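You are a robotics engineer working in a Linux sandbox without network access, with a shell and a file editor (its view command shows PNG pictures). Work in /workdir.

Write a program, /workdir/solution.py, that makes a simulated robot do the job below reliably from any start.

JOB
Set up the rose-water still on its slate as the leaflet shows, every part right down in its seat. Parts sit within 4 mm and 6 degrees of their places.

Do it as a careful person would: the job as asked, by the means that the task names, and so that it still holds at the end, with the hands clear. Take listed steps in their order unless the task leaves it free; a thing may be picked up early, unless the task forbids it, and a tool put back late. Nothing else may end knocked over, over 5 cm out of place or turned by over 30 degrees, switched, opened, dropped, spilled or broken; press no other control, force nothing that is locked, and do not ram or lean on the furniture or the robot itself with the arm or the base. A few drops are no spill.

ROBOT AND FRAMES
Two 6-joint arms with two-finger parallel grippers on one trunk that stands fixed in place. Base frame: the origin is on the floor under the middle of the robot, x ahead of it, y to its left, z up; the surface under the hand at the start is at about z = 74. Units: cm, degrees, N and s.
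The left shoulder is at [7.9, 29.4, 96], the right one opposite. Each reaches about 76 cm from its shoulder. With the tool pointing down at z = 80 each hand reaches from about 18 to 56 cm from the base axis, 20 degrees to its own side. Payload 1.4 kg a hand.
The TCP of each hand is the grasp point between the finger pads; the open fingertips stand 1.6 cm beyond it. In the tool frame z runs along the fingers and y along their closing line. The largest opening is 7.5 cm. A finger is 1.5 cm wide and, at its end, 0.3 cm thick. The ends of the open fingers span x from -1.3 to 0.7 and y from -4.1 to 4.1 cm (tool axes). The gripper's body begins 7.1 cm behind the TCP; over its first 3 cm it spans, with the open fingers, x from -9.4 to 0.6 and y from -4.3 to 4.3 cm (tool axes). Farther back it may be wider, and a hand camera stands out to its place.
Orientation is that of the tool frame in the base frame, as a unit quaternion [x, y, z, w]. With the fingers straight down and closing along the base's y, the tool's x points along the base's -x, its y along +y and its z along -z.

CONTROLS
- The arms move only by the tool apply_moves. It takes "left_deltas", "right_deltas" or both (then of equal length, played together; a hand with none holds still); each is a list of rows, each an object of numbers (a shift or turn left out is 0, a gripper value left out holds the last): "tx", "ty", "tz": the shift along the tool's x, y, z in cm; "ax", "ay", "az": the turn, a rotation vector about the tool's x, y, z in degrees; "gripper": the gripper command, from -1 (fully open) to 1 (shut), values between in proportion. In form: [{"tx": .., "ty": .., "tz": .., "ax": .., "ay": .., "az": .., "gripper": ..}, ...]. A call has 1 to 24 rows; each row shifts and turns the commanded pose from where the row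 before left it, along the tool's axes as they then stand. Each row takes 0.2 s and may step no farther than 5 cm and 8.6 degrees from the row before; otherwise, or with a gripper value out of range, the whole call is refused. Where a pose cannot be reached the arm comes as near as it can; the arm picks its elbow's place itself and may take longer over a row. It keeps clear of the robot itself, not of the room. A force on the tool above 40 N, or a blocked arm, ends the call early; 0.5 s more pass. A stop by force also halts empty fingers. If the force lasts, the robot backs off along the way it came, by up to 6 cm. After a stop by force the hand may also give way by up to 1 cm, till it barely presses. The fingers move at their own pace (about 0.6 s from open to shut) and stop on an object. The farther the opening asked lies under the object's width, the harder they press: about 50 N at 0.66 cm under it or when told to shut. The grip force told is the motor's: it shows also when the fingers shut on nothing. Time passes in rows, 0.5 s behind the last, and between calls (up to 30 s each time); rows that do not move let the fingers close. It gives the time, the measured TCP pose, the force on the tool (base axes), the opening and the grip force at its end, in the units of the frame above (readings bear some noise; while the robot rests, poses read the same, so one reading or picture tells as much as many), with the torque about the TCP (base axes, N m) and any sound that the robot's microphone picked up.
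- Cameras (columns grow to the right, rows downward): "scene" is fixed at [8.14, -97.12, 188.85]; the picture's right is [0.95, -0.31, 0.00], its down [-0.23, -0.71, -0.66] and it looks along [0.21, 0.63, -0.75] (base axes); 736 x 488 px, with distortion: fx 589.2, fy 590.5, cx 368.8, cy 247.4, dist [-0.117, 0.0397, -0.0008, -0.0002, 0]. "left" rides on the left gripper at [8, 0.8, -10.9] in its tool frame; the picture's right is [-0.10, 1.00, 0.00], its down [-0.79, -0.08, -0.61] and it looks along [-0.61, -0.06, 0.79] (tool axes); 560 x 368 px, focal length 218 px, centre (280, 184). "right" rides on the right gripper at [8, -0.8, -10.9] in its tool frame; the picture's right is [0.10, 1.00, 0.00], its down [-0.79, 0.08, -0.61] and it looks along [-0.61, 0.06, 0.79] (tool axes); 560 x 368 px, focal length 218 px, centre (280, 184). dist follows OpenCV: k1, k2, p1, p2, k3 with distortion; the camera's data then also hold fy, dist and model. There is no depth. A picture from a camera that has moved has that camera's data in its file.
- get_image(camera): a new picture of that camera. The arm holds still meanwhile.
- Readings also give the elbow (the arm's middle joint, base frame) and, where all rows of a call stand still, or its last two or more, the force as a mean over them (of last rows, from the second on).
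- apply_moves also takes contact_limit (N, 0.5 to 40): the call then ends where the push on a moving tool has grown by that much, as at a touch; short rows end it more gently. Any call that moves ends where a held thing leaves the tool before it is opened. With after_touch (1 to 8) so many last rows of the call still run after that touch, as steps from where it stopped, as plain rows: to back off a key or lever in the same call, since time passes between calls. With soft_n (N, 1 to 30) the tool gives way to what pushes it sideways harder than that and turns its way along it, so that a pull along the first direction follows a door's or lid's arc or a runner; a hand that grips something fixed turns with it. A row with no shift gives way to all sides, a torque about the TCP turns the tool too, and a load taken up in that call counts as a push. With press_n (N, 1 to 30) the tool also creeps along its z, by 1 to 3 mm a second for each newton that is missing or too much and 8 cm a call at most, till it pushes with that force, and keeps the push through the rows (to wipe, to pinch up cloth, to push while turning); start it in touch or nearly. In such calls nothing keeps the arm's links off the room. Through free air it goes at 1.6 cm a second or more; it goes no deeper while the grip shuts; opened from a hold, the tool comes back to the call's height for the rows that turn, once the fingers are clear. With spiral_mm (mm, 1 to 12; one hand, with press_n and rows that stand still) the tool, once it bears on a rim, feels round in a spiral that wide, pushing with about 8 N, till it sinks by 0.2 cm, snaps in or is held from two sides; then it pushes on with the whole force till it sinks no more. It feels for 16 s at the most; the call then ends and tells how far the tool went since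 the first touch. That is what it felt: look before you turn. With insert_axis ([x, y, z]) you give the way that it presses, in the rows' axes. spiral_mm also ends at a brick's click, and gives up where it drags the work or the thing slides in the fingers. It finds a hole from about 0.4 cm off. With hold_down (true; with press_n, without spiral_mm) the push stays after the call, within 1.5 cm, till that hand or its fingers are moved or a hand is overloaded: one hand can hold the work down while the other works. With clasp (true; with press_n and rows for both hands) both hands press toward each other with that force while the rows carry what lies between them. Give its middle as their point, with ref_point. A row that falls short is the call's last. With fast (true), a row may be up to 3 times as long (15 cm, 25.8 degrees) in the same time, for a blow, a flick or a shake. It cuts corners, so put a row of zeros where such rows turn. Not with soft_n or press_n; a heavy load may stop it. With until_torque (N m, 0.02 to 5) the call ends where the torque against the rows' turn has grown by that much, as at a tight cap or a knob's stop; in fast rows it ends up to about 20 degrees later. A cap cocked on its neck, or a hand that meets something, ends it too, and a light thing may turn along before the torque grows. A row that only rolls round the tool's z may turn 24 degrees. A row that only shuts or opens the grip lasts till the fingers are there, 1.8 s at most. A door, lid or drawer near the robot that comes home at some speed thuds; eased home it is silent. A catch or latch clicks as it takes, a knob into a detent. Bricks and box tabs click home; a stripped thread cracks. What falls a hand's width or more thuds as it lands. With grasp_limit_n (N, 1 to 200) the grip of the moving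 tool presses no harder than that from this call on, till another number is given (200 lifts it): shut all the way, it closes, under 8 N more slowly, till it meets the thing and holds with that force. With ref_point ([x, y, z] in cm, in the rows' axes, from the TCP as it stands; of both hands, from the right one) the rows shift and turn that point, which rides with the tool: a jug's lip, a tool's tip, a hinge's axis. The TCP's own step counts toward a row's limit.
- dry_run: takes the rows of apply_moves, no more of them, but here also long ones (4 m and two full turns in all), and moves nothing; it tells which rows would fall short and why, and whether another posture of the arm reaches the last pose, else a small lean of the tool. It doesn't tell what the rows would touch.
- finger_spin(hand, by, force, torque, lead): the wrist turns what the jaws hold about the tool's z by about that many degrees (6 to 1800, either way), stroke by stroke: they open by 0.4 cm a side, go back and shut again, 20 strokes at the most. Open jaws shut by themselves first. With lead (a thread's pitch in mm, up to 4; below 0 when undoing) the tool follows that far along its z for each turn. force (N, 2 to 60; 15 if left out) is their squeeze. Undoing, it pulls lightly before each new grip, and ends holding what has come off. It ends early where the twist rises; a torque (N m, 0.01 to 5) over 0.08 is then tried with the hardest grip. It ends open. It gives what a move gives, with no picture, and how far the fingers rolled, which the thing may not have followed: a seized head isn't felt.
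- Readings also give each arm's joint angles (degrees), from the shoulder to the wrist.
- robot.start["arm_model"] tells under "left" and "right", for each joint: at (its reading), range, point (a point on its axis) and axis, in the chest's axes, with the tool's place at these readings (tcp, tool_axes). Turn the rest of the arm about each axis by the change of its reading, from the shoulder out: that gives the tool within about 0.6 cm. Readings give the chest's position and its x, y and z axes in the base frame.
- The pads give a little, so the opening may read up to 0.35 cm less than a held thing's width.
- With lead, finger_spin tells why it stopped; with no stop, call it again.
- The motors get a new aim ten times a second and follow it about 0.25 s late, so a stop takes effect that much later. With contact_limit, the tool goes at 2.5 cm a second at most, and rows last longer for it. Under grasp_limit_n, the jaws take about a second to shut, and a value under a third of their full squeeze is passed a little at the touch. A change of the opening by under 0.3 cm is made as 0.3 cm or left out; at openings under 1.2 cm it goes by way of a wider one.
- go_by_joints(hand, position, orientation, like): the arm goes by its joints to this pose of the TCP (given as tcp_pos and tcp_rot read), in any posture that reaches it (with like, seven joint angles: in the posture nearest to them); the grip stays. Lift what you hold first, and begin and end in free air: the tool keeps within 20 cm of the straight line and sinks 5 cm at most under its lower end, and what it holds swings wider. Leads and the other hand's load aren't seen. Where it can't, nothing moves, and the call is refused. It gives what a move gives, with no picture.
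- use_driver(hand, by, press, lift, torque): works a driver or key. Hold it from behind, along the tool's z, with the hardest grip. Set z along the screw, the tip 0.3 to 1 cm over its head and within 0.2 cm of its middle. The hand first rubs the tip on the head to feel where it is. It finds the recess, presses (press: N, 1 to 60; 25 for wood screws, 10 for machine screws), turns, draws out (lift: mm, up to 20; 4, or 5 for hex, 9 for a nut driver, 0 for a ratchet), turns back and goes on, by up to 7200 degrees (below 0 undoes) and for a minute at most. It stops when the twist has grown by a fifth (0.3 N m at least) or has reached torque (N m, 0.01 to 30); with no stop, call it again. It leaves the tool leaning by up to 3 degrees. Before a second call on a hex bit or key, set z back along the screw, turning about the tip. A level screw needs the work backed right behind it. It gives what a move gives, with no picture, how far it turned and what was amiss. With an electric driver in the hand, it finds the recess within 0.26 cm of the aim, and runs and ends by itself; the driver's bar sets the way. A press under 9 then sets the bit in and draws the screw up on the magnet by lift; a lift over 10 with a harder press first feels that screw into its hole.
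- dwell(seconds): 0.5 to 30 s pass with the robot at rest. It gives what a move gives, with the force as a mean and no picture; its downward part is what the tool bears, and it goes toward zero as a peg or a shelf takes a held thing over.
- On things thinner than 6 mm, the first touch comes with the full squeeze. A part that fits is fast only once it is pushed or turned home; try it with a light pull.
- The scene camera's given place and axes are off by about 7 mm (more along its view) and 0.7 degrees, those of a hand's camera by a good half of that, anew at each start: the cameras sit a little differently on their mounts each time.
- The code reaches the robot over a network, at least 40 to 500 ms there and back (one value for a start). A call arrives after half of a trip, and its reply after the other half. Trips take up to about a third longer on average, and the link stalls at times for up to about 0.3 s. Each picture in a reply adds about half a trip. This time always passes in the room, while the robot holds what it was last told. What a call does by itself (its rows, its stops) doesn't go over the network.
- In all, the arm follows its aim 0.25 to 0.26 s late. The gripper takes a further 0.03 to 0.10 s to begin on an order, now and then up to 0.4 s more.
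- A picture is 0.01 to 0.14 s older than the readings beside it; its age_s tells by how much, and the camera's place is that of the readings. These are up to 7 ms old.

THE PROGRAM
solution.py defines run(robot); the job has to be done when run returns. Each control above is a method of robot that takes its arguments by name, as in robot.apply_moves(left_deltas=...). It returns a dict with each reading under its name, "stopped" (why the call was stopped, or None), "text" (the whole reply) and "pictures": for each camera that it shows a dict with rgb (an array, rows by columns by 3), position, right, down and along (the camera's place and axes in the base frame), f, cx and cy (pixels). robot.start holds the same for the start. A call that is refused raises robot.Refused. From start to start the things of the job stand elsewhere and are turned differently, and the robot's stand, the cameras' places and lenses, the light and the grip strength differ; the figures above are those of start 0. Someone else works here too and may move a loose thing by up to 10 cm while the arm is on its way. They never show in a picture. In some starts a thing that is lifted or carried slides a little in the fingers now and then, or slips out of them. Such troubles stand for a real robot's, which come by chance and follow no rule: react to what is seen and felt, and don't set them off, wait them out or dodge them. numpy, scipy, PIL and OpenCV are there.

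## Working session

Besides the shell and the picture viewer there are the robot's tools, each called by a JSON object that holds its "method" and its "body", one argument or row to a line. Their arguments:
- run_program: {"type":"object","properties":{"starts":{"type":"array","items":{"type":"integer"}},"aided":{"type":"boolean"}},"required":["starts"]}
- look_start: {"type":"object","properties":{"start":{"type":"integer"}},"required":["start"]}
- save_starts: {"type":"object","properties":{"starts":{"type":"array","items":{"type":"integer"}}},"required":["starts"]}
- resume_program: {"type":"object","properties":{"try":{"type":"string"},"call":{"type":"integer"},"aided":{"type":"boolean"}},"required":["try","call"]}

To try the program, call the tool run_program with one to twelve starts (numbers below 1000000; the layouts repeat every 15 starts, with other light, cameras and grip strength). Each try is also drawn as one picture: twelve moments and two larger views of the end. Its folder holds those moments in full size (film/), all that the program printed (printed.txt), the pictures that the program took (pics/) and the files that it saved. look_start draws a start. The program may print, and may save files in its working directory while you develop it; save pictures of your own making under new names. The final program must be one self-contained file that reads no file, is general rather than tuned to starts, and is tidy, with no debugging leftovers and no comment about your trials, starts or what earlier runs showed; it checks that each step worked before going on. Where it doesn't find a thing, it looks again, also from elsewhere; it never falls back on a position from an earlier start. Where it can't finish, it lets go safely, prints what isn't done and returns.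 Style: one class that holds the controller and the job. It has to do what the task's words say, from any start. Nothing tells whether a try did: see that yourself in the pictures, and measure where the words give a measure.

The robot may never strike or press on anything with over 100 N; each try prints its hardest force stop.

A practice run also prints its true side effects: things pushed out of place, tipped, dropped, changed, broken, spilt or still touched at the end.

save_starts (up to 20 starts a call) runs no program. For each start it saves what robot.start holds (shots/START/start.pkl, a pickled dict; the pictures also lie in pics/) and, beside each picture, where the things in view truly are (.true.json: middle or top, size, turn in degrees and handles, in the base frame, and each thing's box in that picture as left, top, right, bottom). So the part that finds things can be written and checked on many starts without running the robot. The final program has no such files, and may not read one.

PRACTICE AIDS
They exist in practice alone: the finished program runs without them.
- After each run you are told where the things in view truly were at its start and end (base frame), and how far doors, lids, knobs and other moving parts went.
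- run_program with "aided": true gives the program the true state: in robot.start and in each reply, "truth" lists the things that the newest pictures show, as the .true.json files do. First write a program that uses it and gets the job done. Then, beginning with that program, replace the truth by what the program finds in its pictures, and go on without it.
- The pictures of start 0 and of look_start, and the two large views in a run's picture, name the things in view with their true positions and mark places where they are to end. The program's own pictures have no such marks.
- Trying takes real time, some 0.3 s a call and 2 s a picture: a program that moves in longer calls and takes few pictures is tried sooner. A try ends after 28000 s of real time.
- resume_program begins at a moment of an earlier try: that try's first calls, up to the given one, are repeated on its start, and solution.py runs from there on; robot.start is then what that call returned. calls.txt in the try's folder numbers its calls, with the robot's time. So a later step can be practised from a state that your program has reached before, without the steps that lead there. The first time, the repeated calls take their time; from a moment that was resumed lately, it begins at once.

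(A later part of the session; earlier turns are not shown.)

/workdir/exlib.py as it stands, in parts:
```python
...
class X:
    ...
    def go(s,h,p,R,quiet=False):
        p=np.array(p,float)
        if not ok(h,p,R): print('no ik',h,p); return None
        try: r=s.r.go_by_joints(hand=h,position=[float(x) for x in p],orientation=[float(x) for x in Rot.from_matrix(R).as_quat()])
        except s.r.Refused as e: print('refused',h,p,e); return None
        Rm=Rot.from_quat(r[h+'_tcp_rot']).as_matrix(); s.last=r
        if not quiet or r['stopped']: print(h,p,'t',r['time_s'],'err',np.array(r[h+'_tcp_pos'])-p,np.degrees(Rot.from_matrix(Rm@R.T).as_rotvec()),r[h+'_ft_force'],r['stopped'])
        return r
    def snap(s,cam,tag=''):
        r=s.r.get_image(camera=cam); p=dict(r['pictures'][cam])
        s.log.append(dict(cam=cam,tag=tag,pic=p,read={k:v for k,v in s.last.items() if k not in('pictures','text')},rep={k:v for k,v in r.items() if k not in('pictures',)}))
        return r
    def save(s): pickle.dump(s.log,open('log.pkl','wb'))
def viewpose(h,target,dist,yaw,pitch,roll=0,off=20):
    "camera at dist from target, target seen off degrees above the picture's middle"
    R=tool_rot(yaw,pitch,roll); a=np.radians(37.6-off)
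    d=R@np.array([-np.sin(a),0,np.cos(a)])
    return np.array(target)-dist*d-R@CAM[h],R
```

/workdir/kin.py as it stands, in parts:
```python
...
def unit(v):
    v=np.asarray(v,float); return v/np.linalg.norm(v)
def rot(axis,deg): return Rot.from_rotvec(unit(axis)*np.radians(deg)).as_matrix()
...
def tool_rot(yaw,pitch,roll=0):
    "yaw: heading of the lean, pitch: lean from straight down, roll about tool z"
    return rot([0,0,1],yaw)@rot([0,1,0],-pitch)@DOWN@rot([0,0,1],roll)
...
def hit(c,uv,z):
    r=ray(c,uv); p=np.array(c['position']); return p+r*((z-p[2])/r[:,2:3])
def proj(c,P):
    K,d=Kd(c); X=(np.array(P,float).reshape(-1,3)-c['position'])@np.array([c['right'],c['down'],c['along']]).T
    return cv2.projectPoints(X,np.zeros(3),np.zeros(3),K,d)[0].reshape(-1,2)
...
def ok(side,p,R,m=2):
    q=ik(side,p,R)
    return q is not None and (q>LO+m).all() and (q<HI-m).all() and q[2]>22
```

View /workdir/runs/004_start0/film.png

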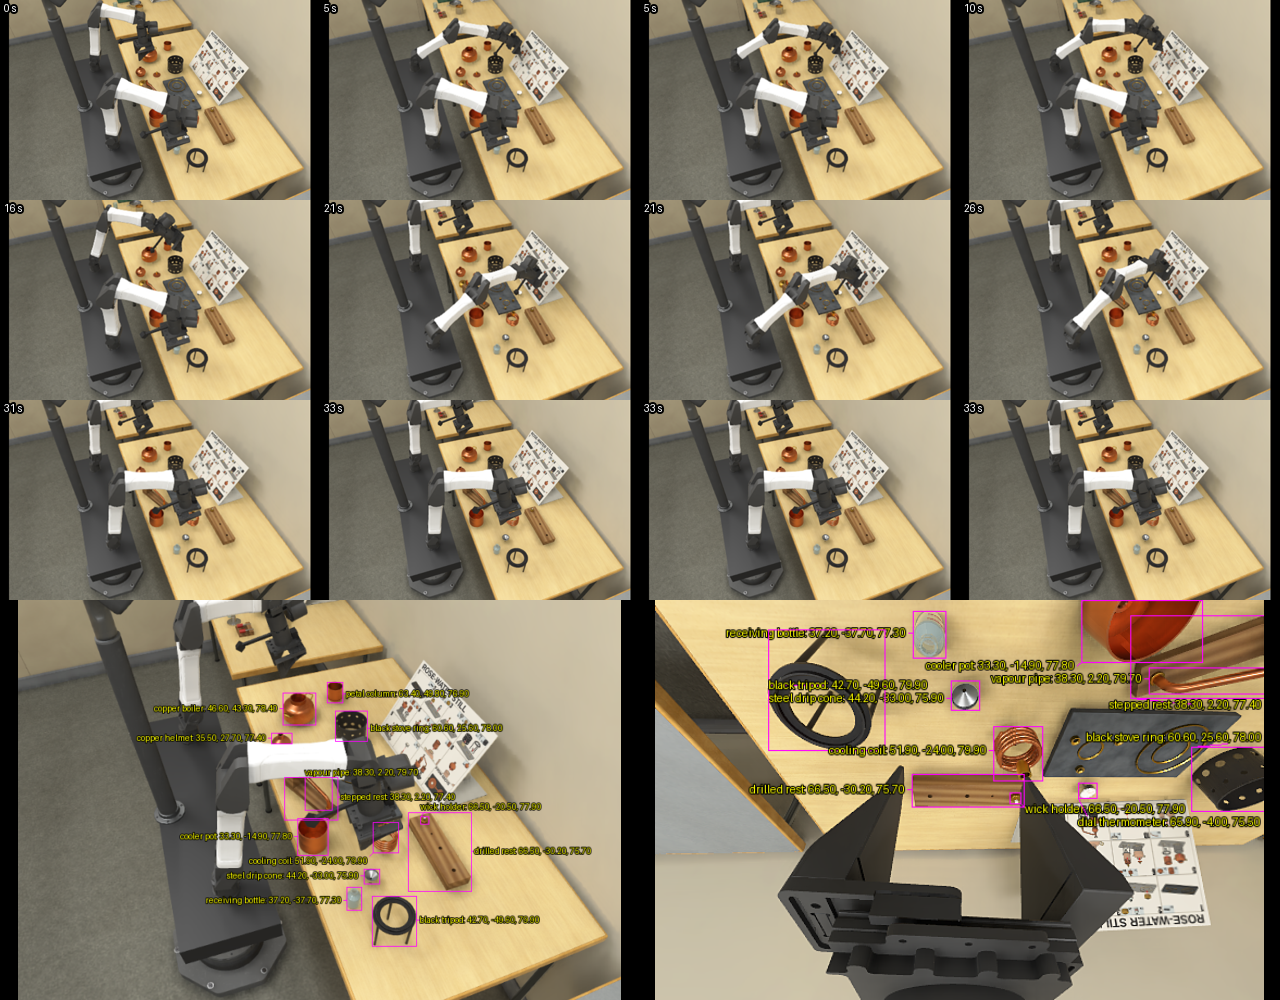

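```bash
cd /workdir; cat >> exlib.py <<'EOF'
def hand_balls(h):
    s=1 if h=='left' else -1
    B=[]
    for y in (-4,4): B+=[(-.3,y,.8,1.1),(-.8,y,-1.5,1.6),(-1.8,y,-4,2.6)]
    for y in (-2.5,2.5):
        for x in (-1.5,-4.4,-7.4): B.append((x,y,-8.5,2.8))
    B+=[(-4.4,0,-13,3.6),(-4.4,0,-17,4.5),(-8,0,-17,4),(-4.4,0,-22,4.5),(2,.4*s,-12.5,1.3),(5,.6*s,-12,1.3),(8.7,.8*s,-11.8,2.2)]
    return np.array(B)
def clearance(h,p,R,things):
    B=hand_balls(h); P=p+B[:,:3]@R.T; c=(P[:,2]-74-B[:,3])[P[:,0]>22].min(initial=99)
    for o in things:
        L=(P-o['centre'])@rot([0,0,1],o['yaw']); sx,sy,sz=np.array(o['size'])/2
        if abs(sx-sy)<.01: d=np.hypot(np.maximum(np.hypot(L[:,0],L[:,1])-sx,0),np.maximum(abs(L[:,2])-sz,0))
        else: d=np.linalg.norm(np.maximum(abs(L)-[sx,sy,sz],0),axis=1)
        c=min(c,(d-B[:,3]).min())
    return c
def pose(r,h): return np.array(r[h+'_tcp_pos']),Rot.from_quat(r[h+'_tcp_rot']).as_matrix()
def rows(p0,R0,p1,R1,step=3.,turn=6.):
    rv=Rot.from_matrix(R0.T@R1).as_rotvec(); n=max(1,int(np.ceil(max(np.linalg.norm(p1-p0)/step,np.degrees(np.linalg.norm(rv))/turn))))
    out=[];R=R0
    for i in range(n):
        t=R.T@(p1-p0)/n; a=np.degrees(rv)/n
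        out.append(dict(zip(('tx','ty','tz','ax','ay','az'),map(float,np.r_[t,a])))); R=R@Rot.from_rotvec(rv/n).as_matrix()
    return out
EOF
cat > solution.py <<'EOF'
import sys; sys.path.insert(0,'/workdir')
from exlib import *
def run(robot):
    x=X(robot); T=list(robot.start['truth'])
    T.append(dict(name='drilled rest',centre=[66.5,-30.2,75.7],size=[24.5,7,3.4],yaw=-90))
    T.append(dict(name='leaf',centre=[86,5,87],size=[44,20,28],yaw=-86))
    tg=[(o['name'],np.array(o['centre']),max(o['size'])) for o in T if o['name'] not in('leaf','slate base','stepped rest')]
    tg+=[('slateL',np.array([54.8,7.5,76]),12),('slateR',np.array([54.8,-8,76]),12)]
    for h in ('left','right'):
        s=1 if h=='left' else -1
        for n,c,sz in sorted(tg,key=lambda t:t[1][0]):
            if (c[1]>0)!=(s>0): continue
            head=np.degrees(np.arctan2(c[1]-30*s,c[0]-6))
            for kind,pitches,off in (('side',(60,55,50,45,40,35,30),12),('mid',(25,20,30,35),22),('top',(0,5,10,15,20,25,30),26)):
                best=None
                for pitch in pitches:
                    for dy in (0,20,-20,40,-40,60,-60):
                        for d in np.arange(max(8,sz*1.25),30,1.):
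                            p,R=viewpose(h,c,d,head+dy,pitch,off=off)
                            if ok(h,p,R,4) and clearance(h,p,R,T)>2.5 and ok(h,p+[-3,0,10],R):
                                cost=d+abs(pitch-pitches[0])*.15+abs(dy)*.02
                                if best is None or cost<best[0]: best=(cost,p,R,d,pitch,dy)
                                break
                if best is None: print('none',n,kind); continue
                _,p,R,d,pitch,dy=best; print(n,kind,d,pitch,dy)
                up=p+[-3,0,10]
                if not x.go(h,up,R,True): continue
                x.last=robot.apply_moves(**{h+'_deltas':rows(up,R,p,R)+[{'tx':0}]*2})
                x.snap(h,n+' '+kind)
                x.last=robot.apply_moves(**{h+'_deltas':rows(p,R,up,R)})
        x.go(h,[35,40*s,102],tool_rot(0,10))
    x.go('right',[40,-2,103],tool_rot(0,5))
    for z in (106,112):
        p,R=viewpose('left',[42,-2,z+3],24,-80,70,off=20)
        if x.go('left',p,R): x.snap('left','grip')
    x.save()
EOF
```

```text
(no output)
```

{"method": "run_program", "body": {
  "starts": [0],
  "aided": true
}}

```text
start 0: the program ran to its end; ended at 284 s after 190 calls; force stops 0; side effects: none; picture: runs/005_start0/film.png
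truly, at the start (base frame, cm): spirit burner middle [34.0, 17.0, 75.6], turned -85.0 degrees; wick holder middle [66.5, -20.5, 77.9], turned -90.0 degrees; black stove ring middle [60.6, 25.6, 78.0], turned 0.0 degrees; copper boiler middle [46.6, 43.3, 78.4], turned -141.0 degrees; petal sieve middle [46.0, 23.6, 75.4], turned 92.0 degrees; petal column middle [63.4, 49.8, 76.9], turned 87.0 degrees; copper helmet middle [35.5, 27.7, 77.4], turned -86.0 degrees; receiving bottle middle [37.2, -37.7, 77.3], turned 175.0 degrees; steel drip cone middle [44.2, -33.0, 75.9], turned 127.0 degrees; black tripod middle [42.7, -49.6, 79.9], turned -137.0 degrees; cooler pot middle [33.3, -14.9, 77.8], turned -178.0 degrees; cooling coil middle [51.9, -24.0, 79.9], turned -92.0 degrees; vapour pipe middle [38.3, 2.2, 79.7], turned -65.0 degrees; dial thermometer middle [65.9, -4.0, 75.5], turned -69.0 degrees; stepped rest middle [38.3, 2.2, 77.4], turned -65.0 degrees; slate base middle [54.8, 0.0, 75.3], turned -90.0 degrees
truly, at the end (base frame, cm): wick holder middle [66.5, -20.5, 77.9], turned -90.0 degrees; black stove ring middle [60.6, 25.6, 78.0], turned 0.0 degrees; copper boiler middle [46.6, 43.3, 78.4], turned -141.0 degrees; petal sieve middle [46.0, 23.6, 75.4], turned 92.0 degrees; petal column middle [63.4, 49.8, 76.9], turned 87.0 degrees; copper helmet middle [35.5, 27.7, 77.4], turned -86.0 degrees; receiving bottle middle [37.2, -37.7, 77.3], turned 175.0 degrees; steel drip cone middle [44.2, -33.0, 75.9], turned 127.0 degrees; black tripod middle [42.7, -49.6, 79.9], turned -137.0 degrees; cooler pot middle [33.3, -14.9, 77.8], turned -178.0 degrees; cooling coil middle [51.9, -24.0, 79.9], turned -92.0 degrees; vapour pipe middle [38.3, 2.2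, 79.7], turned -65.0 degrees; dial thermometer middle [65.9, -4.0, 75.5], turned -69.0 degrees; drilled rest middle [66.5, -30.2, 75.7], turned -90.0 degrees; stepped rest middle [38.3, 2.2, 77.4], turned -65.0 degrees
spirit burner side 20.0 50 20
spirit burner mid 17.0 25 -40
spirit burner top 20.0 0 40
copper helmet side 21.0 60 -40
copper helmet mid 19.0 25 0
copper helmet top 19.0 0 0
vapour pipe side 22.375 60 40
vapour pipe mid 22.375 25 0
vapour pipe top 22.375 15 0
petal sieve side 19.0 30 0
petal sieve mid 16.0 25 0
petal sieve top 14.0 5 -60
copper boiler side 25.75 60 -60
copper boiler mid 20.75 25 0
copper boiler top 20.75 10 0
slateL side 19.0 40 -20
slateL mid 15.0 25 0
slateL top 15.0 25 0
black stove ring side 23.75 55 20
black stove ring mid 19.75 25 0
black stove ring top 18.75 25 0
petal column side 21.0 30 20
petal column mid 18.0 35 0
petal column top 24.0 30 0
left [ 35.  40. 102.] t 144.7 err [ 0.42  0.29 -0.42] [ 0.4  -0.1   0.72] [2.0, 0.8, 1.0] None
cooler pot side 21.5 60 40
cooler pot mid 19.5 25 0
cooler pot top 19.5 0 0
receiving bottle side 19.25 60 40
receiving bottle mid 18.25 25 0
receiving bottle top 15.25 0 40
black tripod side 22.75 60 20
black tripod mid 21.75 20 0
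black tripod top 21.75 10 0
steel drip cone side 23.0 55 -20
steel drip cone mid 16.0 25 40
steel drip cone top 14.0 0 -40
cooling coil side 21.75 60 0
cooling coil mid 21.75 20 0
cooling coil top 20.75 20 0
slateR side 19.0 40 20
slateR mid 15.0 25 0
slateR top 15.0 25 0
dial thermometer side 20.0 35 0
dial thermometer mid 21.0 35 0
none dial thermometer top
wick holder side 18.0 45 -40
wick holder mid 18.0 35 -20
none wick holder top
none drilled rest side
none drilled rest mid
none drilled rest top
right [ 35. -40. 102.] t 280.3 err [ 0.42 -0.12 -0.46] [-0.41  0.13 -0.61] [2.9, -0.4, 1.7] None
no ik right [ 40.  -2. 103.]
left [ 39.3    8.69 113.79] t 281.7 err [ 0.29  0.29 -0.14] [0.27 0.5  0.87] [4.3, 0.4, 4.2] None
left [ 39.3    8.69 119.79] t 283.5 err [-0.01  0.2  -0.08] [ 0.38 -0.18  0.45] [-4.3, -0.1, -3.8] None
```

```bash
cd /workdir; cat > vw.py <<'EOF'
from kin import *
import pickle
def virt(c,target,span,n=360,interp=cv2.INTER_CUBIC):
    "upright virtual view centred on target; span in cm at the target's distance"
    p=np.array(c['position']); a=np.array(target)-p; D=np.linalg.norm(a); a/=D
    r=unit(np.cross(a,[0,0,1])); d=np.cross(a,r)
    u,v=np.meshgrid(*[(np.arange(n)-n/2+.5)*span/n]*2)
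    m=proj(c,p+D*a+u[...,None]*r+v[...,None]*d).reshape(n,n,2).astype(np.float32)
    im=cv2.remap(np.ascontiguousarray(c['rgb'][...,::-1]),m[...,0],m[...,1],interp)
    return im,dict(position=p,right=r,down=d,along=a,f=D*n/span,cx=n/2-.5,cy=n/2-.5)
def sheet(ims,cols,path='v/a.png'):
    ims=list(ims)
    while len(ims)%cols: ims.append(ims[0]*0)
    cv2.imwrite(path,np.vstack([np.hstack(ims[i:i+cols]) for i in range(0,len(ims),cols)]))
def label(im,t): 
    im=np.ascontiguousarray(im); cv2.putText(im,t,(3,13),0,.45,(0,0,0),3); cv2.putText(im,t,(3,13),0,.45,(255,255,255),1); return im
EOF
python3 -c "
from vw import *
L=pickle.load(open('runs/005_start0/log.pkl','rb'))
T={o['name']:o for o in json.load(open('shots/0/pics/000_scene.true.json'))['things']}
T['slateL']=dict(centre=[54.8,7.5,76],size=[13]);T['slateR']=dict(centre=[54.8,-8,76],size=[13])
ims=[]
for e in L:
    n=e['tag'].rsplit(' ',1)[0]
    if n in T: ims.append(label(virt(e['pic'],T[n]['centre'],max(T[n]['size'])*1.15+3,250)[0],e['tag']))
sheet(ims[:24],6,'v/a.png'); sheet(ims[24:],6,'v/b.png')
"
```

```text
(no output)
```

View /workdir/v/a.png

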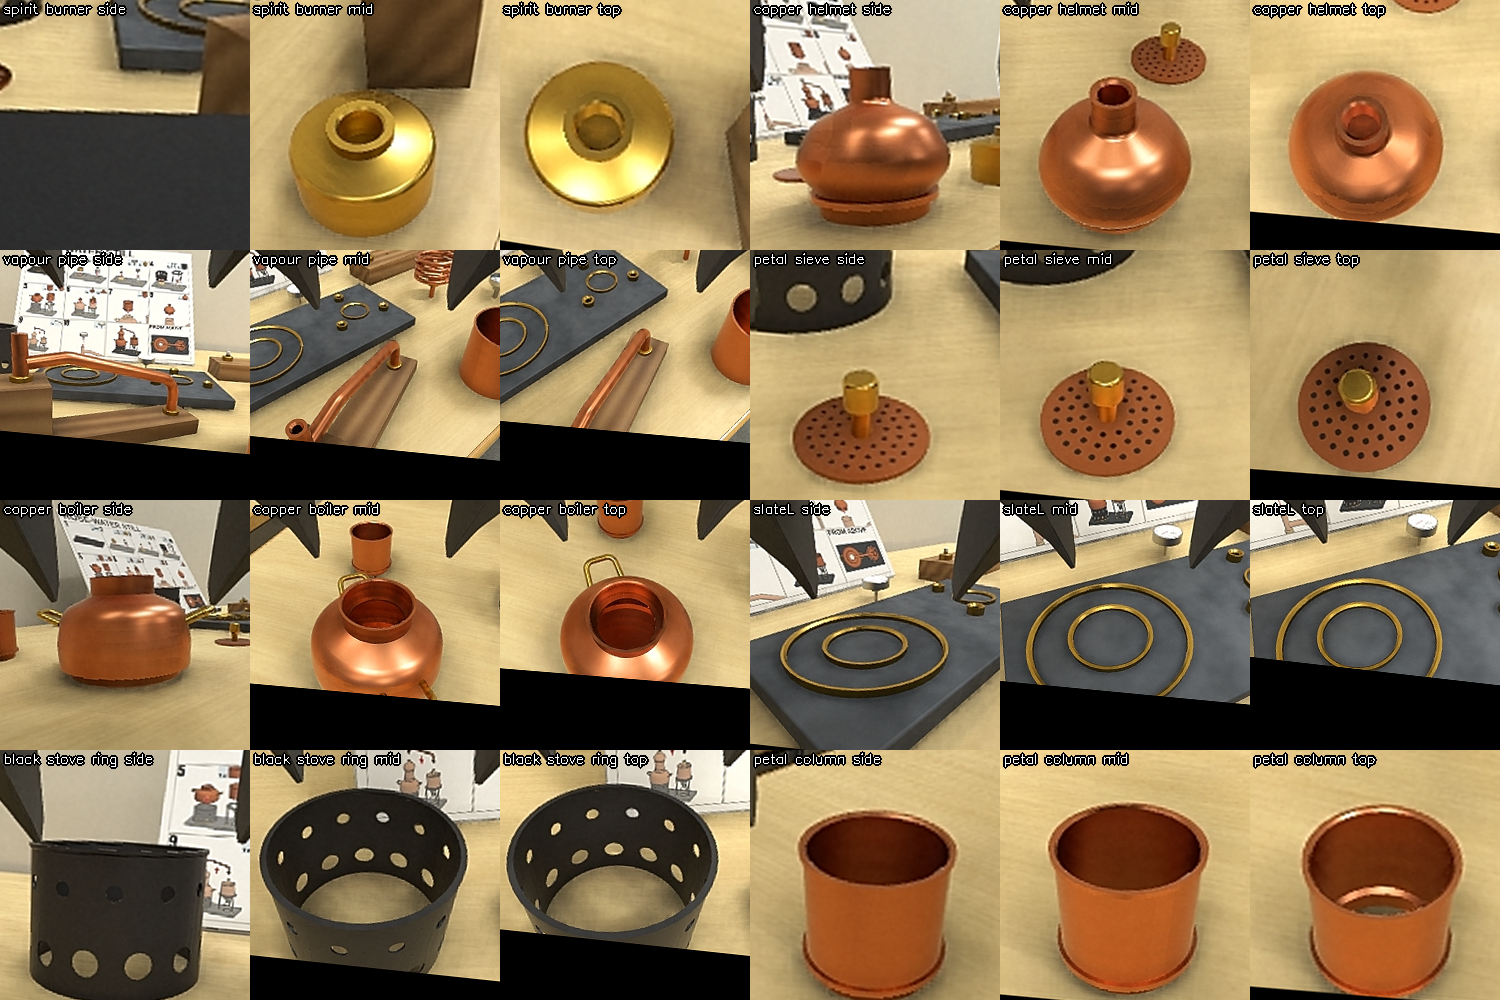

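View /workdir/v/b.png

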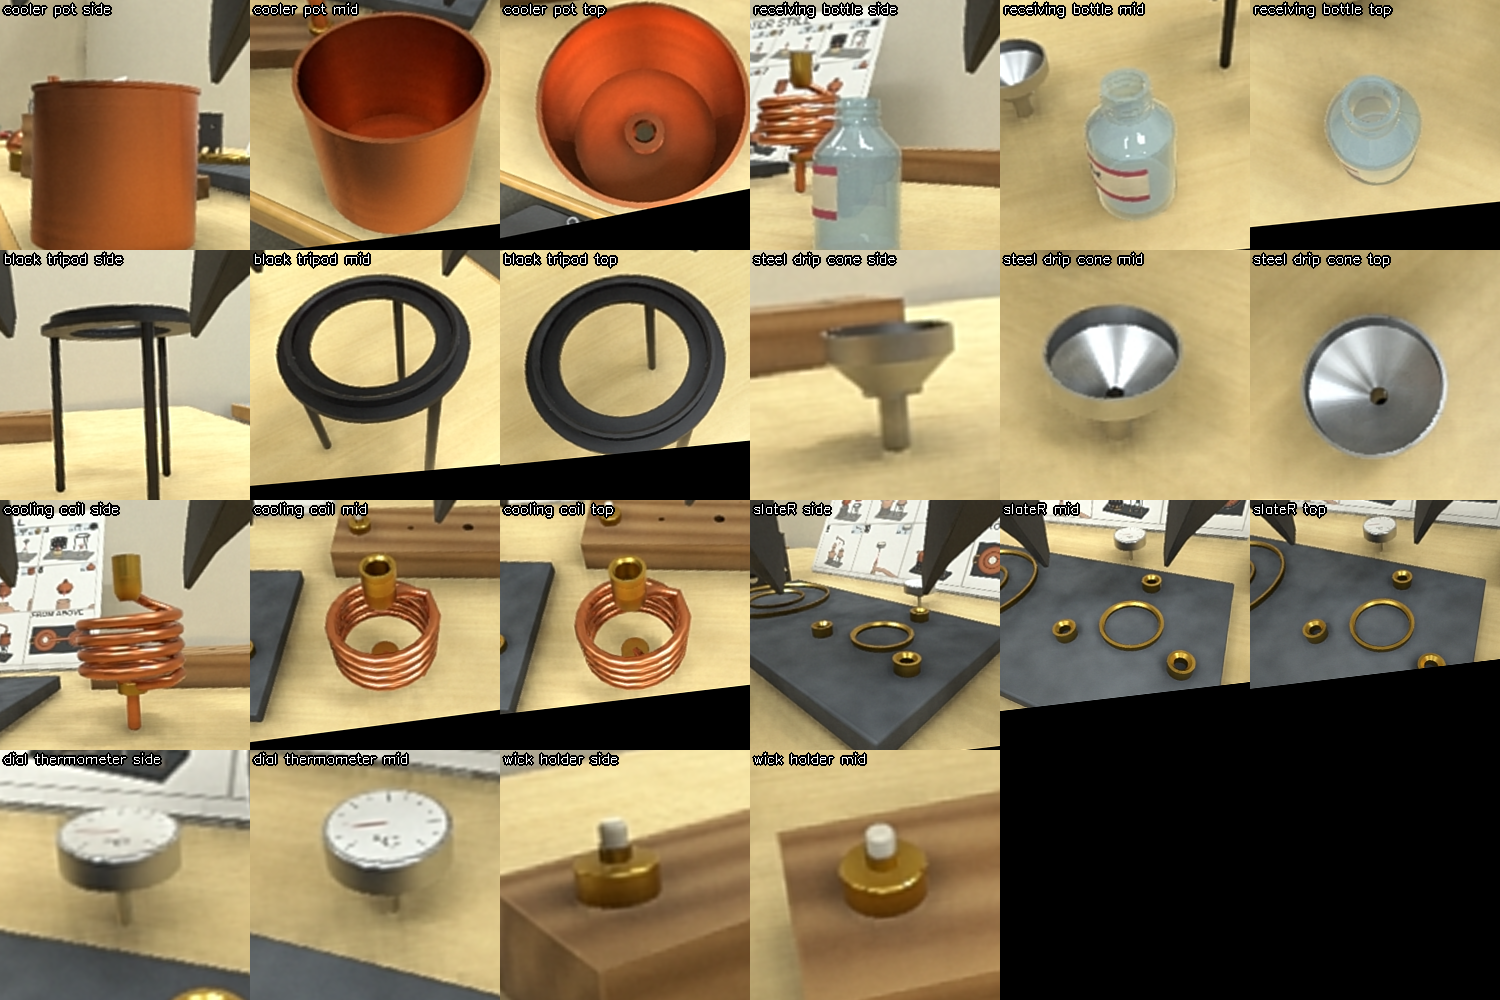

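```bash
cd /workdir
cat > geo.py <<'EOF'
from types import SimpleNamespace as Record
import cv2
import numpy as np
from scipy.spatial import ConvexHull
from scipy.spatial.transform import Rotation

X, Y, Z = np.eye(3)


def unit(v):
    v = np.asarray(v, float)
    return v / np.maximum(np.linalg.norm(v, axis=-1, keepdims=True), 1e-12)


def turn(axis, degrees):
    return Rotation.from_rotvec(np.multiply.outer(np.radians(degrees), unit(axis))).as_matrix()


def pose(p=(0, 0, 0), R=np.eye(3)):
    p, R = np.asarray(p, float), np.asarray(R)
    T = np.zeros(np.broadcast_shapes(p.shape[:-1], R.shape[:-2]) + (4, 4))
    T[..., :3, :3], T[..., :3, 3], T[..., 3, 3] = R, p, 1
    return T


inv = np.linalg.inv


def carry(T, points):
    return np.asarray(points, float) @ np.swapaxes(T[..., :3, :3], -1, -2) + T[..., None, :3, 3]


def twist(v):
    return pose(v[:3], Rotation.from_rotvec(v[3:]).as_matrix())


def untwist(T):
    return np.r_[T[:3, 3], Rotation.from_matrix(T[:3, :3]).as_rotvec()]


def ring(count):
    a = (np.arange(count) + 0.5) * 2 * np.pi / count
    return np.c_[np.cos(a), np.sin(a), np.zeros(count)]


def segment_distance(points, a, b):
    d = b - a
    length2 = (d * d).sum(1)
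    along = points @ d.T - (a * d).sum(1)
    t = np.clip(along / length2, 0, 1)
    square = (points ** 2).sum(1)[:, None] - 2 * points @ a.T + (a * a).sum(1) - t * (2 * along - t * length2)
    return np.sqrt(np.maximum(square.min(1), 0))


def lathe(paint, profile, at=(0, 0, 0)):
    """A turned solid; profile is its (radius, height) outline, the outer side going up."""
    a = np.reshape(np.array(profile, float), (-1, 2))
    b = np.roll(a, -1, 0)
    at = np.array(at, float)
    real = (a[:, 0] > 0) | (b[:, 0] > 0)
    normal = unit((b - a)[:, ::-1] * [1, -1])
    sharp = (normal * np.roll(normal, 1, 0)).sum(1) < 0.88
    creases, hoops, skin = [], [], []
    for i in np.flatnonzero(real):
        j = (i + 1) % len(a)
        if sharp[i] and a[i, 0] > 0:
            c = ring(int(14 + 14 * a[i, 0]))
            creases.append(np.c_[at + c * a[i, 0] + Z * a[i, 1], np.cross(Z, c)])
        first = normal[i] if sharp[i] else unit(normal[i] + normal[i - 1])
        last = normal[i] if sharp[j] else unit(normal[i] + normal[j])
        length = np.linalg.norm(b[i] - a[i])
        for spacing, fine in ((0.25, True), (0.6, False)):
            count = int(length / spacing + 0.7)
            for t in (np.arange(count) + 0.5) / max(count, 1):
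                (r, z), n = a[i] + t * (b[i] - a[i]), unit(first + t * (last - first))
                if fine and n[0] > 0.05:
                    hoops.append(np.r_[at + Z * z, Z, r, n])
                elif not fine:
                    c = ring(int(5 + 9 * r))
                    skin.append(np.c_[at + c * r + Z * z, c * n[0] + Z * n[1]])

    def distance(points):
        q = points - at
        q = np.c_[np.hypot(q[:, 0], q[:, 1]) + 1e-9, q[:, 2]]
        rise = np.where(a[:, 1] == b[:, 1], 1, b[:, 1] - a[:, 1])
        crossing = ((a[:, 1] > q[:, 1:]) != (b[:, 1] > q[:, 1:])) & \
            (q[:, :1] < a[:, 0] + (q[:, 1:] - a[:, 1]) * ((b[:, 0] - a[:, 0]) / rise))
        return segment_distance(q, a[real], b[real]) * (1 - 2 * (crossing.sum(1) % 2))

    return Record(paint=paint, creases=creases, hoops=hoops, skin=skin, distance=distance)


def tube(paint, radius, path):
    """A round bar along a path."""
    path = np.reshape(np.array(path, float), (-1, 3))
    run = np.r_[0, np.cumsum(np.linalg.norm(np.diff(path, axis=0), axis=1))]
    centres = np.array([np.interp(np.arange(0.15, run[-1], 0.35), run, c) for c in path.T]).T
    axes = unit(np.gradient(centres, axis=0))
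    u = unit(np.cross(axes, [0.61, 0.53, 0.59]))
    normals = [(c * u + s * np.cross(axes, u))[::2] for c, s, _ in ring(6)]
    return Record(paint=paint, creases=[], hoops=[np.r_[c, a, radius, 1, 0] for c, a in zip(centres, axes)],
                  skin=[np.c_[centres[::2] + radius * n, n] for n in normals],
                  distance=lambda points: segment_distance(points, path[:-1], path[1:]) - radius)


def block(paint, corners):
    """The convex solid round the corners."""
    corners = np.reshape(np.array(corners, float), (-1, 3))
    hull = ConvexHull(corners)
    planes = hull.equations
    creases, skin = [], []
    for i, face in enumerate(hull.simplices):
        for k, j in enumerate(hull.neighbors[i]):
            if j > i and planes[i, :3] @ planes[j, :3] < 0.98:
                a, b = corners[np.delete(face, k)]
                count = int(np.linalg.norm(b - a) ** 0.75 / 0.4) + 1
                t = (np.arange(count)[:, None] + 0.5) / count
                creases.append(np.c_[a + t * (b - a), np.tile(unit(b - a), (count, 1))])
        a, b, c = corners[face]
        count = int(np.linalg.norm(np.cross(b - a, c - a)) ** 0.7) + 1
        w = (np.arange(1, count + 1)[:, None] * [0.7549, 0.5698] + 0.5) % 1
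        w = np.where(w.sum(1, keepdims=True) > 1, 1 - w, w)
        skin.append(np.c_[a + w @ [b - a, c - a], np.tile(planes[i, :3], (count, 1))])
    planes = np.unique(planes.round(6), axis=0)

    def distance(points):
        d = np.sort(points @ planes[:, :3].T + planes[:, 3], axis=1)
        return d[:, -1]

    return Record(paint=paint, creases=creases, hoops=[], skin=skin, distance=distance)


def box(paint, low, high):
    return block(paint, [(x, y, z) for x in (low[0], high[0]) for y in (low[1], high[1]) for z in (low[2], high[2])])


def shape(*pieces):
    """Joins pieces into one body: its sharp edges, smooth hoops, surface points and distance function."""
    def distance(points):
        return np.min([p.distance(points) for p in pieces], axis=0)

    def gather(field, width):
        rows = [np.vstack(getattr(p, field) + [np.zeros((0, width))]) for p in pieces]
        return np.vstack(rows), np.repeat([p.paint for p in pieces], [len(r) for r in rows])

    (creases, _), (hoops, _), (skin, paint) = gather('creases', 6), gather('hoops', 9), gather('skin', 6)
    outer = distance(skin[:, :3] + 0.03 * skin[:, 3:]) > 0
    cloud = np.vstack([skin[:, :3], creases[:, :3]])
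    centre = (cloud.min(0) + cloud.max(0)) / 2
    return Record(creases=creases, hoops=hoops, skin=skin[outer], paint=paint[outer], distance=distance,
                  cloud=cloud, centre=centre, radius=np.linalg.norm(cloud - centre, axis=1).max() + 0.1)


def outline(body, eye):
    """Points and tangents of the edges that a body shows to an eye in its own frame."""
    centre, axis, r, nr, nz = np.split(body.hoops, [3, 6, 7, 8], axis=1)
    height = ((eye - centre) * axis).sum(1, keepdims=True)
    out = eye - centre - height * axis
    cos = (r - nz * height / nr) / np.maximum(np.linalg.norm(out, axis=1, keepdims=True), 1e-6)
    rows = [body.creases]
    for side in (1, -1):
        radial = cos * unit(out) + side * np.sqrt(np.maximum(1 - cos ** 2, 0)) * np.cross(axis, unit(out))
        points = centre + r * radial
        rows.append(np.c_[points, unit(np.cross(nr * radial + nz * axis, points - eye))][abs(cos[:, 0]) < 1])
    return np.vstack(rows)


def blocked(body, eye, points, start, margin=0.0):
    """Whether the body stands between each point and the eye (all in its frame)."""
    far = np.linalg.norm(eye - points, axis=1)
    ray = (eye - points) / far[:, None]
    mid = ((body.centre - points) * ray).sum(1)
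    half = np.sqrt(np.maximum((body.radius + margin) ** 2 - ((body.centre - points) ** 2).sum(1) + mid ** 2, 0))
    t, end = np.maximum(mid - half, start), np.minimum(mid + half, far)
    hit = np.zeros(len(points), bool)
    live = np.flatnonzero(t < end)
    while len(live):
        d = body.distance(points[live] + t[live, None] * ray[live]) - margin
        hit[live] = d < -0.012
        t[live] += np.maximum(d, 0.07)
        live = live[~hit[live] & (t[live] < end[live])]
    return hit


def camera_of(picture):
    T = pose(picture['position'], Rotation.from_matrix(
        np.array([picture['right'], picture['down'], picture['along']], float).T).as_matrix())
    lens = Record(f=np.array([picture['f'], picture.get('fy', picture['f'])]),
                  middle=np.array([picture['cx'], picture['cy']]) - 0.5, dist=np.array(picture.get('dist', np.zeros(5))))
    return T, lens


def project(lens, points):
    return points[..., :2] / np.maximum(points[..., 2:], 1e-3) * lens.f + lens.middle


def sample(image, pixels):
    flat = pixels.reshape(-1, 2).astype(np.float32)
    count = len(flat)
    flat = np.resize(flat, (count // 4096 + 1, 4096, 2)) if count else np.zeros((1, 4096, 2), np.float32)
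    values = cv2.remap(image, flat, None, cv2.INTER_CUBIC, borderMode=cv2.BORDER_REPLICATE)
    return values.reshape(-1, *image.shape[2:])[:count].reshape(pixels.shape[:-1] + image.shape[2:])


def tones(rgb):
    """Brightness and two colour differences, scaled so that their edges compare."""
    r, g, b = np.moveaxis(cv2.GaussianBlur(rgb.astype(np.float32), (0, 0), 0.5), 2, 0)
    return np.dstack([0.3 * r + 0.55 * g + 0.15 * b, 1.2 * (r - g), 0.9 * (g - b)])


def edge_peaks(image, pixels, normals, reach, keep=6):
    """For each pixel the offsets along its normal at which the picture has an edge, and their weights."""
    t = np.arange(-reach - 1, reach + 1.1, 0.5)
    tangents = normals[:, ::-1] * [1, -1]
    lines = pixels[:, None] + t[:, None] * normals[:, None]
    left, mid, right = (sample(image, lines + s * tangents[:, None]) for s in (-0.8, 0, 0.8))
    profile = (left + mid + right) / 3
    slope = np.linalg.norm(profile[:, 2:] - profile[:, :-2], axis=2)
    across = np.linalg.norm(right - left, axis=2)[:, 1:-1] / 1.6
    before, here, after = slope[:, :-2], slope[:, 1:-1], slope[:, 2:]
    floor = 2.5 + 0.04 * profile[:, 2:-2, 0]
    weight = ((here > before) & (here >= after)) * here ** 2 / (here ** 2 + floor ** 2 + (2.5 * across[:, 1:-1]) ** 2) \
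        * (here / (here + 4 * floor)) ** 0.5
    offset = t[2:-2] + 0.25 * np.clip((after - before) / np.maximum(2 * here - before - after, 1e-6), -1, 1)
    best = np.argsort(-weight, axis=1)[:, :max(keep, int(reach))]
    return np.take_along_axis(offset, best, 1), np.take_along_axis(weight, best, 1)
EOF
cat > models0.py <<'EOF'
from geo import *
def helix(R,z0,z1,a0,turns,n=16):
    k=int(abs(turns)*n)+1; a=np.radians(a0)+np.linspace(0,2*np.pi*turns,k)
    return np.c_[R*np.cos(a),R*np.sin(a),np.linspace(z0,z1,k)]
M={}
M['spirit burner']=lambda:shape(lathe('brass',[0,0, 2.7,0, 2.7,2.0, 1.0,2.6, 1.0,3.2, .72,3.2, .62,2.0, 0,2.0]))
M['wick holder']=lambda:shape(lathe('brass',[0,0,.5,0,.5,1,1.1,1,1.1,1.8,.4,1.8,.4,2.3,0,2.3]),lathe('white',[0,2.3,.33,2.3,.33,2.9,0,2.9]))
M['black stove ring']=lambda:shape(lathe('black',[5.15,0,5.4,0,5.4,7.7,5.5,7.7,5.5,8,5.15,8]))
M['copper boiler']=lambda:shape(lathe('copper',[0,0,5,0,5,.6,5.7,.6,6,1.5,6.05,3,5.9,4.6,5.4,5.9,4.3,6.9,3,7.4,3,8.8,2.7,8.8,2.7,7,0,7]),
   *[tube('brass',.25,[s*5.5,-1.3,5,s*8.05,-1.3,6,s*8.05,1.3,6,s*5.5,1.3,5]) for s in (1,-1)])
M['petal sieve']=lambda:shape(lathe('copper',[0,0,2.6,0,2.6,.2,0,.2]),lathe('brass',[0,.2,.35,.2,.35,1.6,.62,1.6,.62,2.8,0,2.8]))
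M['petal column']=lambda:shape(lathe('copper',[2.3,0,2.55,0,2.55,.8,3.05,.8,3.05,1,2.85,1,2.85,5.6,2.97,5.6,2.97,5.8,2.65,5.8,2.65,1,2.3,1]))
M['copper helmet']=lambda:shape(lathe('copper',[0,0,2.55,0,2.55,.8,3,.8,3,1,2.8,1.1,3.35,1.8,3.6,2.8,3.45,3.7,2.9,4.5,2,5.1,.9,5.4,.9,6.8,.62,6.8,.55,5.4,0,5.4]))
M['receiving bottle']=lambda:shape(lathe('glass',[0,0,1.9,0,1.9,4.4,.9,5.5,.9,6.6,.62,6.6,.62,4.5,0,4.5]))
M['steel drip cone']=lambda:shape(lathe('steel',[0,0,.38,0,.38,1.7,.85,1.7,.85,2,2,3.1,2,3.8,1.88,3.8,1.88,3.15,.25,2,0,2]))
M['black tripod']=lambda:shape(lathe('black',[3.4,10.8,5.2,10.8,5.2,11.3,4.5,11.3,4.5,11.8,4.25,11.8,4.25,11.3,3.4,11.3]),
   *[lathe('black',[0,0,.3,0,.3,10.8,0,10.8],turn(Z,a)@X*4.6) for a in (60,180,300)])
M['cooler pot']=lambda:shape(lathe('copper',[.5,0,4.1,0,4.1,7.4,4.2,7.4,4.2,7.6,3.9,7.6,3.9,.3,1,.3,1,1,.5,1]))
M['cooling coil']=lambda:shape(lathe('copper',[0,0,.35,0,.35,2.3,0,2.3]),lathe('brass',[0,2.3,.8,2.3,.8,3,0,3]),lathe('brass',[0,9,.6,9,.9,9.5,.9,11.8,.62,11.8,.55,10,0,10]),
   tube('copper',.35,np.vstack([[0,0,3],helix(3.3,3.6,8,0,4),[0,0,9]])))
M['dial thermometer']=lambda:shape(lathe('steel',[0,0,.2,0,.2,2.1,1.75,2.1,1.75,3.1,0,3.1]))
M['vapour pipe']=lambda:shape(lathe('copper',[0,6.2,.7,6.2,.7,10.1,.3,10.1,.3,8,0,8],(-8,0,0)),tube('copper',.5,[-8,0,7.5,-4,0,7.8,6.5,0,4.8,7.7,0,4,8,0,3,8,0,1.4]))
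M['slate base']=lambda:shape(box('slate',(-15,-7.5,0),(15,7.5,1.6)),
   lathe('brass',[5.5,1.6,5.8,1.6,5.8,2.1,5.5,2.1],(-8,0,0)),lathe('brass',[2.8,1.6,3.1,1.6,3.1,2.1,2.8,2.1],(-8,0,0)),lathe('brass',[2,1.6,2.3,1.6,2.3,2.1,2,2.1],(8,0,0)),
   *[lathe('brass',[.38,1.6,.75,1.6,.75,2.6,.6,2.6,.38,2.3],turn(Z,a)@X*4.6+8*X) for a in (60,180,300)])
M['drilled rest']=lambda:shape(box('wood',(-12.25,-3.5,0),(12.25,3.5,3.4)))
M['stepped rest']=lambda:shape(box('wood',(-10.2,-2.4,0),(10.2,2.4,1.8)),box('wood',(-10.2,-2.4,0),(-5.8,2.4,6.8)))
M['table']=lambda:shape(box('table',(28,-70,71.5),(97,72,74)))
EOF
cat > calib.py <<'EOF'
from geo import *
import pickle,json,vw,kin
np.set_printoptions(precision=3,suppress=True,linewidth=200)
def truth_pose(o):
    return pose([*o['centre'][:2],o['foot_top_z'][0]],turn(Z,o['yaw']))
def visible(objs,Tc,lens,size,mask=None,only=None):
    out=[]
    for n,(b,T) in objs.items():
        if only and n not in only: continue
        e=outline(b,(inv(T)@Tc)[:3,3]); Pw=carry(T,e[:,:3]); Pc=carry(inv(Tc),Pw); uv=project(lens,Pc)
        k=(Pc[:,2]>3)&(uv>3).all(1)&(uv<np.array(size)-4).all(1)
        if mask is not None: k[k]&=~mask[uv[k,1].astype(int),uv[k,0].astype(int)]
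        idx=np.flatnonzero(k)
        for m,(b2,T2) in objs.items():
            if len(idx): idx=idx[~blocked(b2,(inv(T2)@Tc)[:3,3],carry(inv(T2),Pw[idx]),.1)]
        if len(idx): out.append((n,e[idx],idx))
    return out
def gmask(hand):
    m=np.zeros((368,560),np.uint8)
    P=np.array([[228,146],[238,160],[238,290],[285,280],[285,250],[345,248],[334,160],[338,140],[352,146],[425,220],[472,262],[425,345],[400,368],[180,368],[120,262],[128,248],[165,218]])
    if hand=='right': P=np.array([[224,145],[234,155],[232,262],[338,285],[331,160],[335,145],[347,150],[405,220],[440,255],[400,345],[385,368],[165,368],[105,258],[150,220]])
    cv2.fillPoly(m,[P],1); return cv2.dilate(m,np.ones((7,7)))>0
def measure(img,objs,Tc,lens,mask,reach,only=None):
    V=visible(objs,Tc,lens,img.shape[1::-1],mask,only)
    P=np.vstack([carry(objs[n][1],e[:,:3]) for n,e,_ in V]); Tg=np.vstack([e[:,3:]@objs[n][1][:3,:3].T for n,e,_ in V])
    who=np.concatenate([[n]*len(e) for n,e,_ in V])
    uv=project(lens,carry(inv(Tc),P)); t=unit(project(lens,carry(inv(Tc),P+.01*Tg))-uv); nrm=t[:,::-1]*[1,-1]
    off,w=edge_peaks(img,uv,nrm,reach)
    return Record(P=P,uv=uv,n=nrm,off=off,w=w,who=who,V=V)
def assoc(m,d,sig):
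    g=m.w*np.exp(-.5*((m.off-d[:,None])/sig)**2); s=g.sum(1)
    return (g*m.off).sum(1)/np.maximum(s,1e-9)-d, s/(s+.15), s
def fitcam(img,objs,Tc,lens,mask,coarse=True,only=None,sched=((8,(4,3,2.5,2,1.5)),(4,(2,1.5,1,1,.8,.8,.7,.7)))):
    T0=Tc
    if coarse:
        m=measure(img,objs,Tc,lens,mask,1,only); gx=cv2.Sobel(img,-1,1,0)/8; gy=cv2.Sobel(img,-1,0,1)/8
        maps=[]
        for k in range(8):
            a=k*np.pi/8; g=np.linalg.norm(gx*np.cos(a)+gy*np.sin(a),axis=2); h=np.linalg.norm(-gx*np.sin(a)+gy*np.cos(a),axis=2)
            maps.append(cv2.GaussianBlur(g*g/(g*g+64+4*h*h),(0,0),1.5))
        maps=np.array(maps); kb=np.round(np.arctan2(m.n[:,1],m.n[:,0])/np.pi*8).astype(int)%8
        sel=np.arange(0,len(kb),max(1,len(kb)//500)); Pc=carry(inv(Tc),m.P[sel]); best=None
        g=np.radians(np.arange(-6,6.1,.5)); G=np.array(np.meshgrid(g,g,g[::2])).reshape(3,-1).T
        uv=project(lens,Pc@Rotation.from_rotvec(G).as_matrix()).round().astype(int)
        sc=maps[kb[sel],np.clip(uv[...,1],0,img.shape[0]-1),np.clip(uv[...,0],0,img.shape[1]-1)].mean(1)
        Tc=Tc@twist(np.r_[0,0,0,G[sc.argmax()]])
    for reach,sigs in sched:
        m=measure(img,objs,Tc,lens,mask,reach,only)
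        for sig in sigs:
            Pc=carry(inv(Tc),m.P); d=((project(lens,Pc)-m.uv)*m.n).sum(1)
            r,w,s=assoc(m,d,sig)
            g=np.c_[m.n*lens.f,-(m.n*lens.f*Pc[:,:2]).sum(1)/Pc[:,2]]/Pc[:,2:]
            J=-np.c_[g,np.cross(Pc,g)]
            W=np.diag(1/np.array([1.5]*3+[.08]*3)**2)
            H=J.T@(J*w[:,None])/4+W
            Tc=Tc@twist(np.linalg.solve(H,J.T@(w*r)/4-W@untwist(inv(T0)@Tc)))
    return Tc,m,s,inv(H)
def overlay(pic,Tc,objs,target,span,n=500,only=None,mask=None):
    c=dict(pic); c.update(position=Tc[:3,3],right=Tc[:3,0],down=Tc[:3,1],along=Tc[:3,2],cx=pic['cx']-.5,cy=pic['cy']-.5)
    im,c2=vw.virt(c,target,span,n); _,lens=camera_of(pic)
    for nme,e,_ in visible(objs,Tc,lens,pic['rgb'].shape[1::-1],mask,only):
        for u in kin.proj(c2,carry(objs[nme][1],e[:,:3])):
            if abs(u).max()<3000: cv2.circle(im,(int(u[0]*16),int(u[1]*16)),14,(255,255,0),-1,cv2.LINE_AA,4)
    return im
def world(s,M):
    T={}
    for c in ('scene','left','right'):
        for o in json.load(open(f'shots/{s}/pics/000_{c}.true.json'))['things']: T[o['name']]=o
    if s==0: T['drilled rest']=dict(centre=[66.5,-30.25,75.7],yaw=-90,foot_top_z=[74],size=[24.5,7,3.4])
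    return {n:(M[n](),truth_pose(o)) for n,o in T.items()},T
EOF
cat > t1.py <<'EOF'
from calib import *
from models0 import M
import time
objs,T=world(0,M)
L=pickle.load(open('runs/005_start0/log.pkl','rb'))
T['slateL']=dict(centre=[54.8,7.5,76],size=[13]);T['slateR']=dict(centre=[54.8,-8,76],size=[13])
res={};ims=[]
for e in L:
    n=e['tag'].rsplit(' ',1)[0]
    if n not in T or e['tag']=='spirit burner side': continue
    t=time.time(); Tc,lens=camera_of(e['pic']); img=tones(e['pic']['rgb'])
    T1,m,s,C=fitcam(img,objs,Tc,lens,gmask(e['cam']))
    Th=pose(e['read'][e['cam']+'_tcp_pos'],Rotation.from_quat(e['read'][e['cam']+'_tcp_rot']).as_matrix())
    d=untwist(inv(Th)@T1@inv(Tc)@Th)
    print('%-24s'%e['tag'],e['cam'][0],len(s),'%.2f'%s.mean(),d[:3].round(2),np.degrees(d[3:]).round(1),'%.1fs'%(time.time()-t))
    res[e['tag']]=T1
pickle.dump(res,open('cams005.pkl','wb'))
EOF
python3 t1.py
```

```text
spirit burner mid        l 1803 0.30 [-0.61 -0.07  0.06] [-2.8 -2.5  0. ] 1.0s
spirit burner top        l 1783 0.32 [ 0.11 -0.66 -0.32] [ 1.2 -3.4 -1.1] 0.6s
copper helmet side       l 1830 0.42 [-0.11 -0.46 -1.17] [-2.1 -0.   1.6] 1.0s
copper helmet mid        l 2702 0.43 [-0.22 -0.51 -0.9 ] [-0.7 -3.8 -1.1] 1.0s
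copper helmet top        l 1963 0.39 [-0.09 -0.43 -0.41] [-0.9 -3.6 -1.1] 0.6s
vapour pipe side         l 2678 0.39 [-0.3  -1.01 -1.52] [ 1.7 -2.2 -3.5] 0.8s
vapour pipe mid          l 2553 0.34 [-0.48 -0.76 -0.8 ] [-0.3 -3.  -1. ] 0.7s
vapour pipe top          l 2216 0.36 [-0.3  -0.84 -0.64] [-0.6 -3.  -1. ] 0.6s
petal sieve side         l 1869 0.35 [-0.47 -0.15 -0.76] [-0.4 -4.2 -0.5] 1.3s
petal sieve mid          l 1592 0.40 [-0.24 -0.57 -0.56] [-0.8 -4.7 -0.9] 1.0s
petal sieve top          l 1151 0.24 [-0.49 -0.48 -0.23] [-1.8 -2.5 -0.8] 0.6s
copper boiler side       l 2850 0.41 [ 0.53 -0.43 -1.15] [-1.5  0.6  1.7] 1.4s
copper boiler mid        l 857 0.49 [-0.43  0.1  -0.96] [-0.6 -3.1 -1.6] 0.7s
copper boiler top        l 835 0.45 [-0.3   0.09 -0.59] [-0.6 -3.  -1.6] 0.7s
slateL side              l 2352 0.36 [-0.47 -0.7  -0.75] [-1.6 -3.2 -0. ] 0.9s
slateL mid               l 1398 0.36 [-0.06 -0.55 -0.62] [ 0.1 -3.5 -0.7] 0.8s
slateL top               l 1354 0.36 [-0.1  -0.55 -0.61] [ 0.3 -3.5 -0.7] 0.7s
black stove ring side    l 1016 0.40 [-0.81 -0.09 -1.28] [ 2.1 -3.9 -1.9] 0.4s
black stove ring mid     l 777 0.40 [-0.45 -0.65 -0.64] [-0.7 -2.7 -1. ] 0.5s
black stove ring top     l 636 0.42 [-0.41 -0.63 -0.64] [-0.4 -2.7 -1.1] 0.4s
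petal column side        l 303 0.50 [-0.43  0.18 -1.06] [ 1.3 -2.8 -1.2] 0.3s
petal column mid         l 264 0.49 [-0.17  0.09 -1.28] [-0.  -4.3 -0.1] 0.3s
petal column top         l 276 0.51 [-0.1   0.2  -1.02] [-0.5 -4.  -1.6] 0.3s
cooler pot side          r 1491 0.34 [-0.74 -0.34 -1.2 ] [ 1.6 -4.7 -0.3] 1.2s
cooler pot mid           r 2552 0.37 [ 0.44  0.33 -0.34] [-2.9 -2.7  2.3] 0.9s
cooler pot top           r 2364 0.36 [0.36 0.34 0.29] [-3.2 -2.8  3.1] 0.7s
receiving bottle side    r 2350 0.33 [-0.95 -0.77 -1.28] [ 0.5 -6.1  0.1] 1.3s
receiving bottle mid     r 1669 0.28 [-0.27 -0.45 -0.61] [-3.8 -3.4  2.9] 0.7s
receiving bottle top     r 2090 0.32 [-0.1  -0.08  0.03] [-2.  -5.2  3.3] 0.8s
black tripod side        r 1375 0.25 [-0.81 -0.9  -1.07] [ 2.7 -4.6  4. ] 0.9s
black tripod mid         r 745 0.29 [-0.5  -0.56 -0.56] [-2.  -3.2  5.7] 0.6s
black tripod top         r 728 0.26 [-0.56 -0.28 -0.43] [-0.3 -2.2  2.3] 0.6s
steel drip cone side     r 1242 0.28 [ 0.03 -0.12 -0.51] [-3.8 -1.3  3.2] 0.6s
steel drip cone mid      r 2067 0.34 [ 0.08 -0.56 -0.86] [-0.8 -5.1  2.1] 0.9s
steel drip cone top      r 830 0.23 [-0.47 -0.44 -0.57] [-1.7 -3.1  4.1] 0.6s
cooling coil side        r 1743 0.37 [-0.42 -0.21 -1.1 ] [-3.3 -2.9  1.6] 0.8s
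cooling coil mid         r 1828 0.38 [ 0.01 -0.19 -0.94] [-3.1 -2.   2.7] 0.6s
cooling coil top         r 1777 0.37 [ 0.02 -0.23 -0.88] [-3.2 -2.   2.7] 0.5s
slateR side              r 1795 0.28 [-0.07  0.26 -0.44] [-2.2 -3.6  1.5] 1.0s
slateR mid               r 1576 0.22 [ 0.08  0.11 -0.38] [-2.   0.5  2.5] 0.5s
slateR top               r 1558 0.34 [ 0.35  0.02 -0.18] [-2.8 -2.8  2.5] 0.7s
dial thermometer side    r 1126 0.30 [ 0.25  0.05 -0.23] [-2.7 -3.   2. ] 0.5s
dial thermometer mid     r 875 0.39 [ 0.36 -0.03 -0.06] [-2.8 -1.8  2.6] 0.6s
wick holder side         r 413 0.33 [ 0.1  -0.54 -0.17] [-2.6  0.5  3.4] 0.3s
wick holder mid          r 308 0.47 [ 0.13 -0.46 -0.14] [-4.  -0.8  2.9] 0.3s
```

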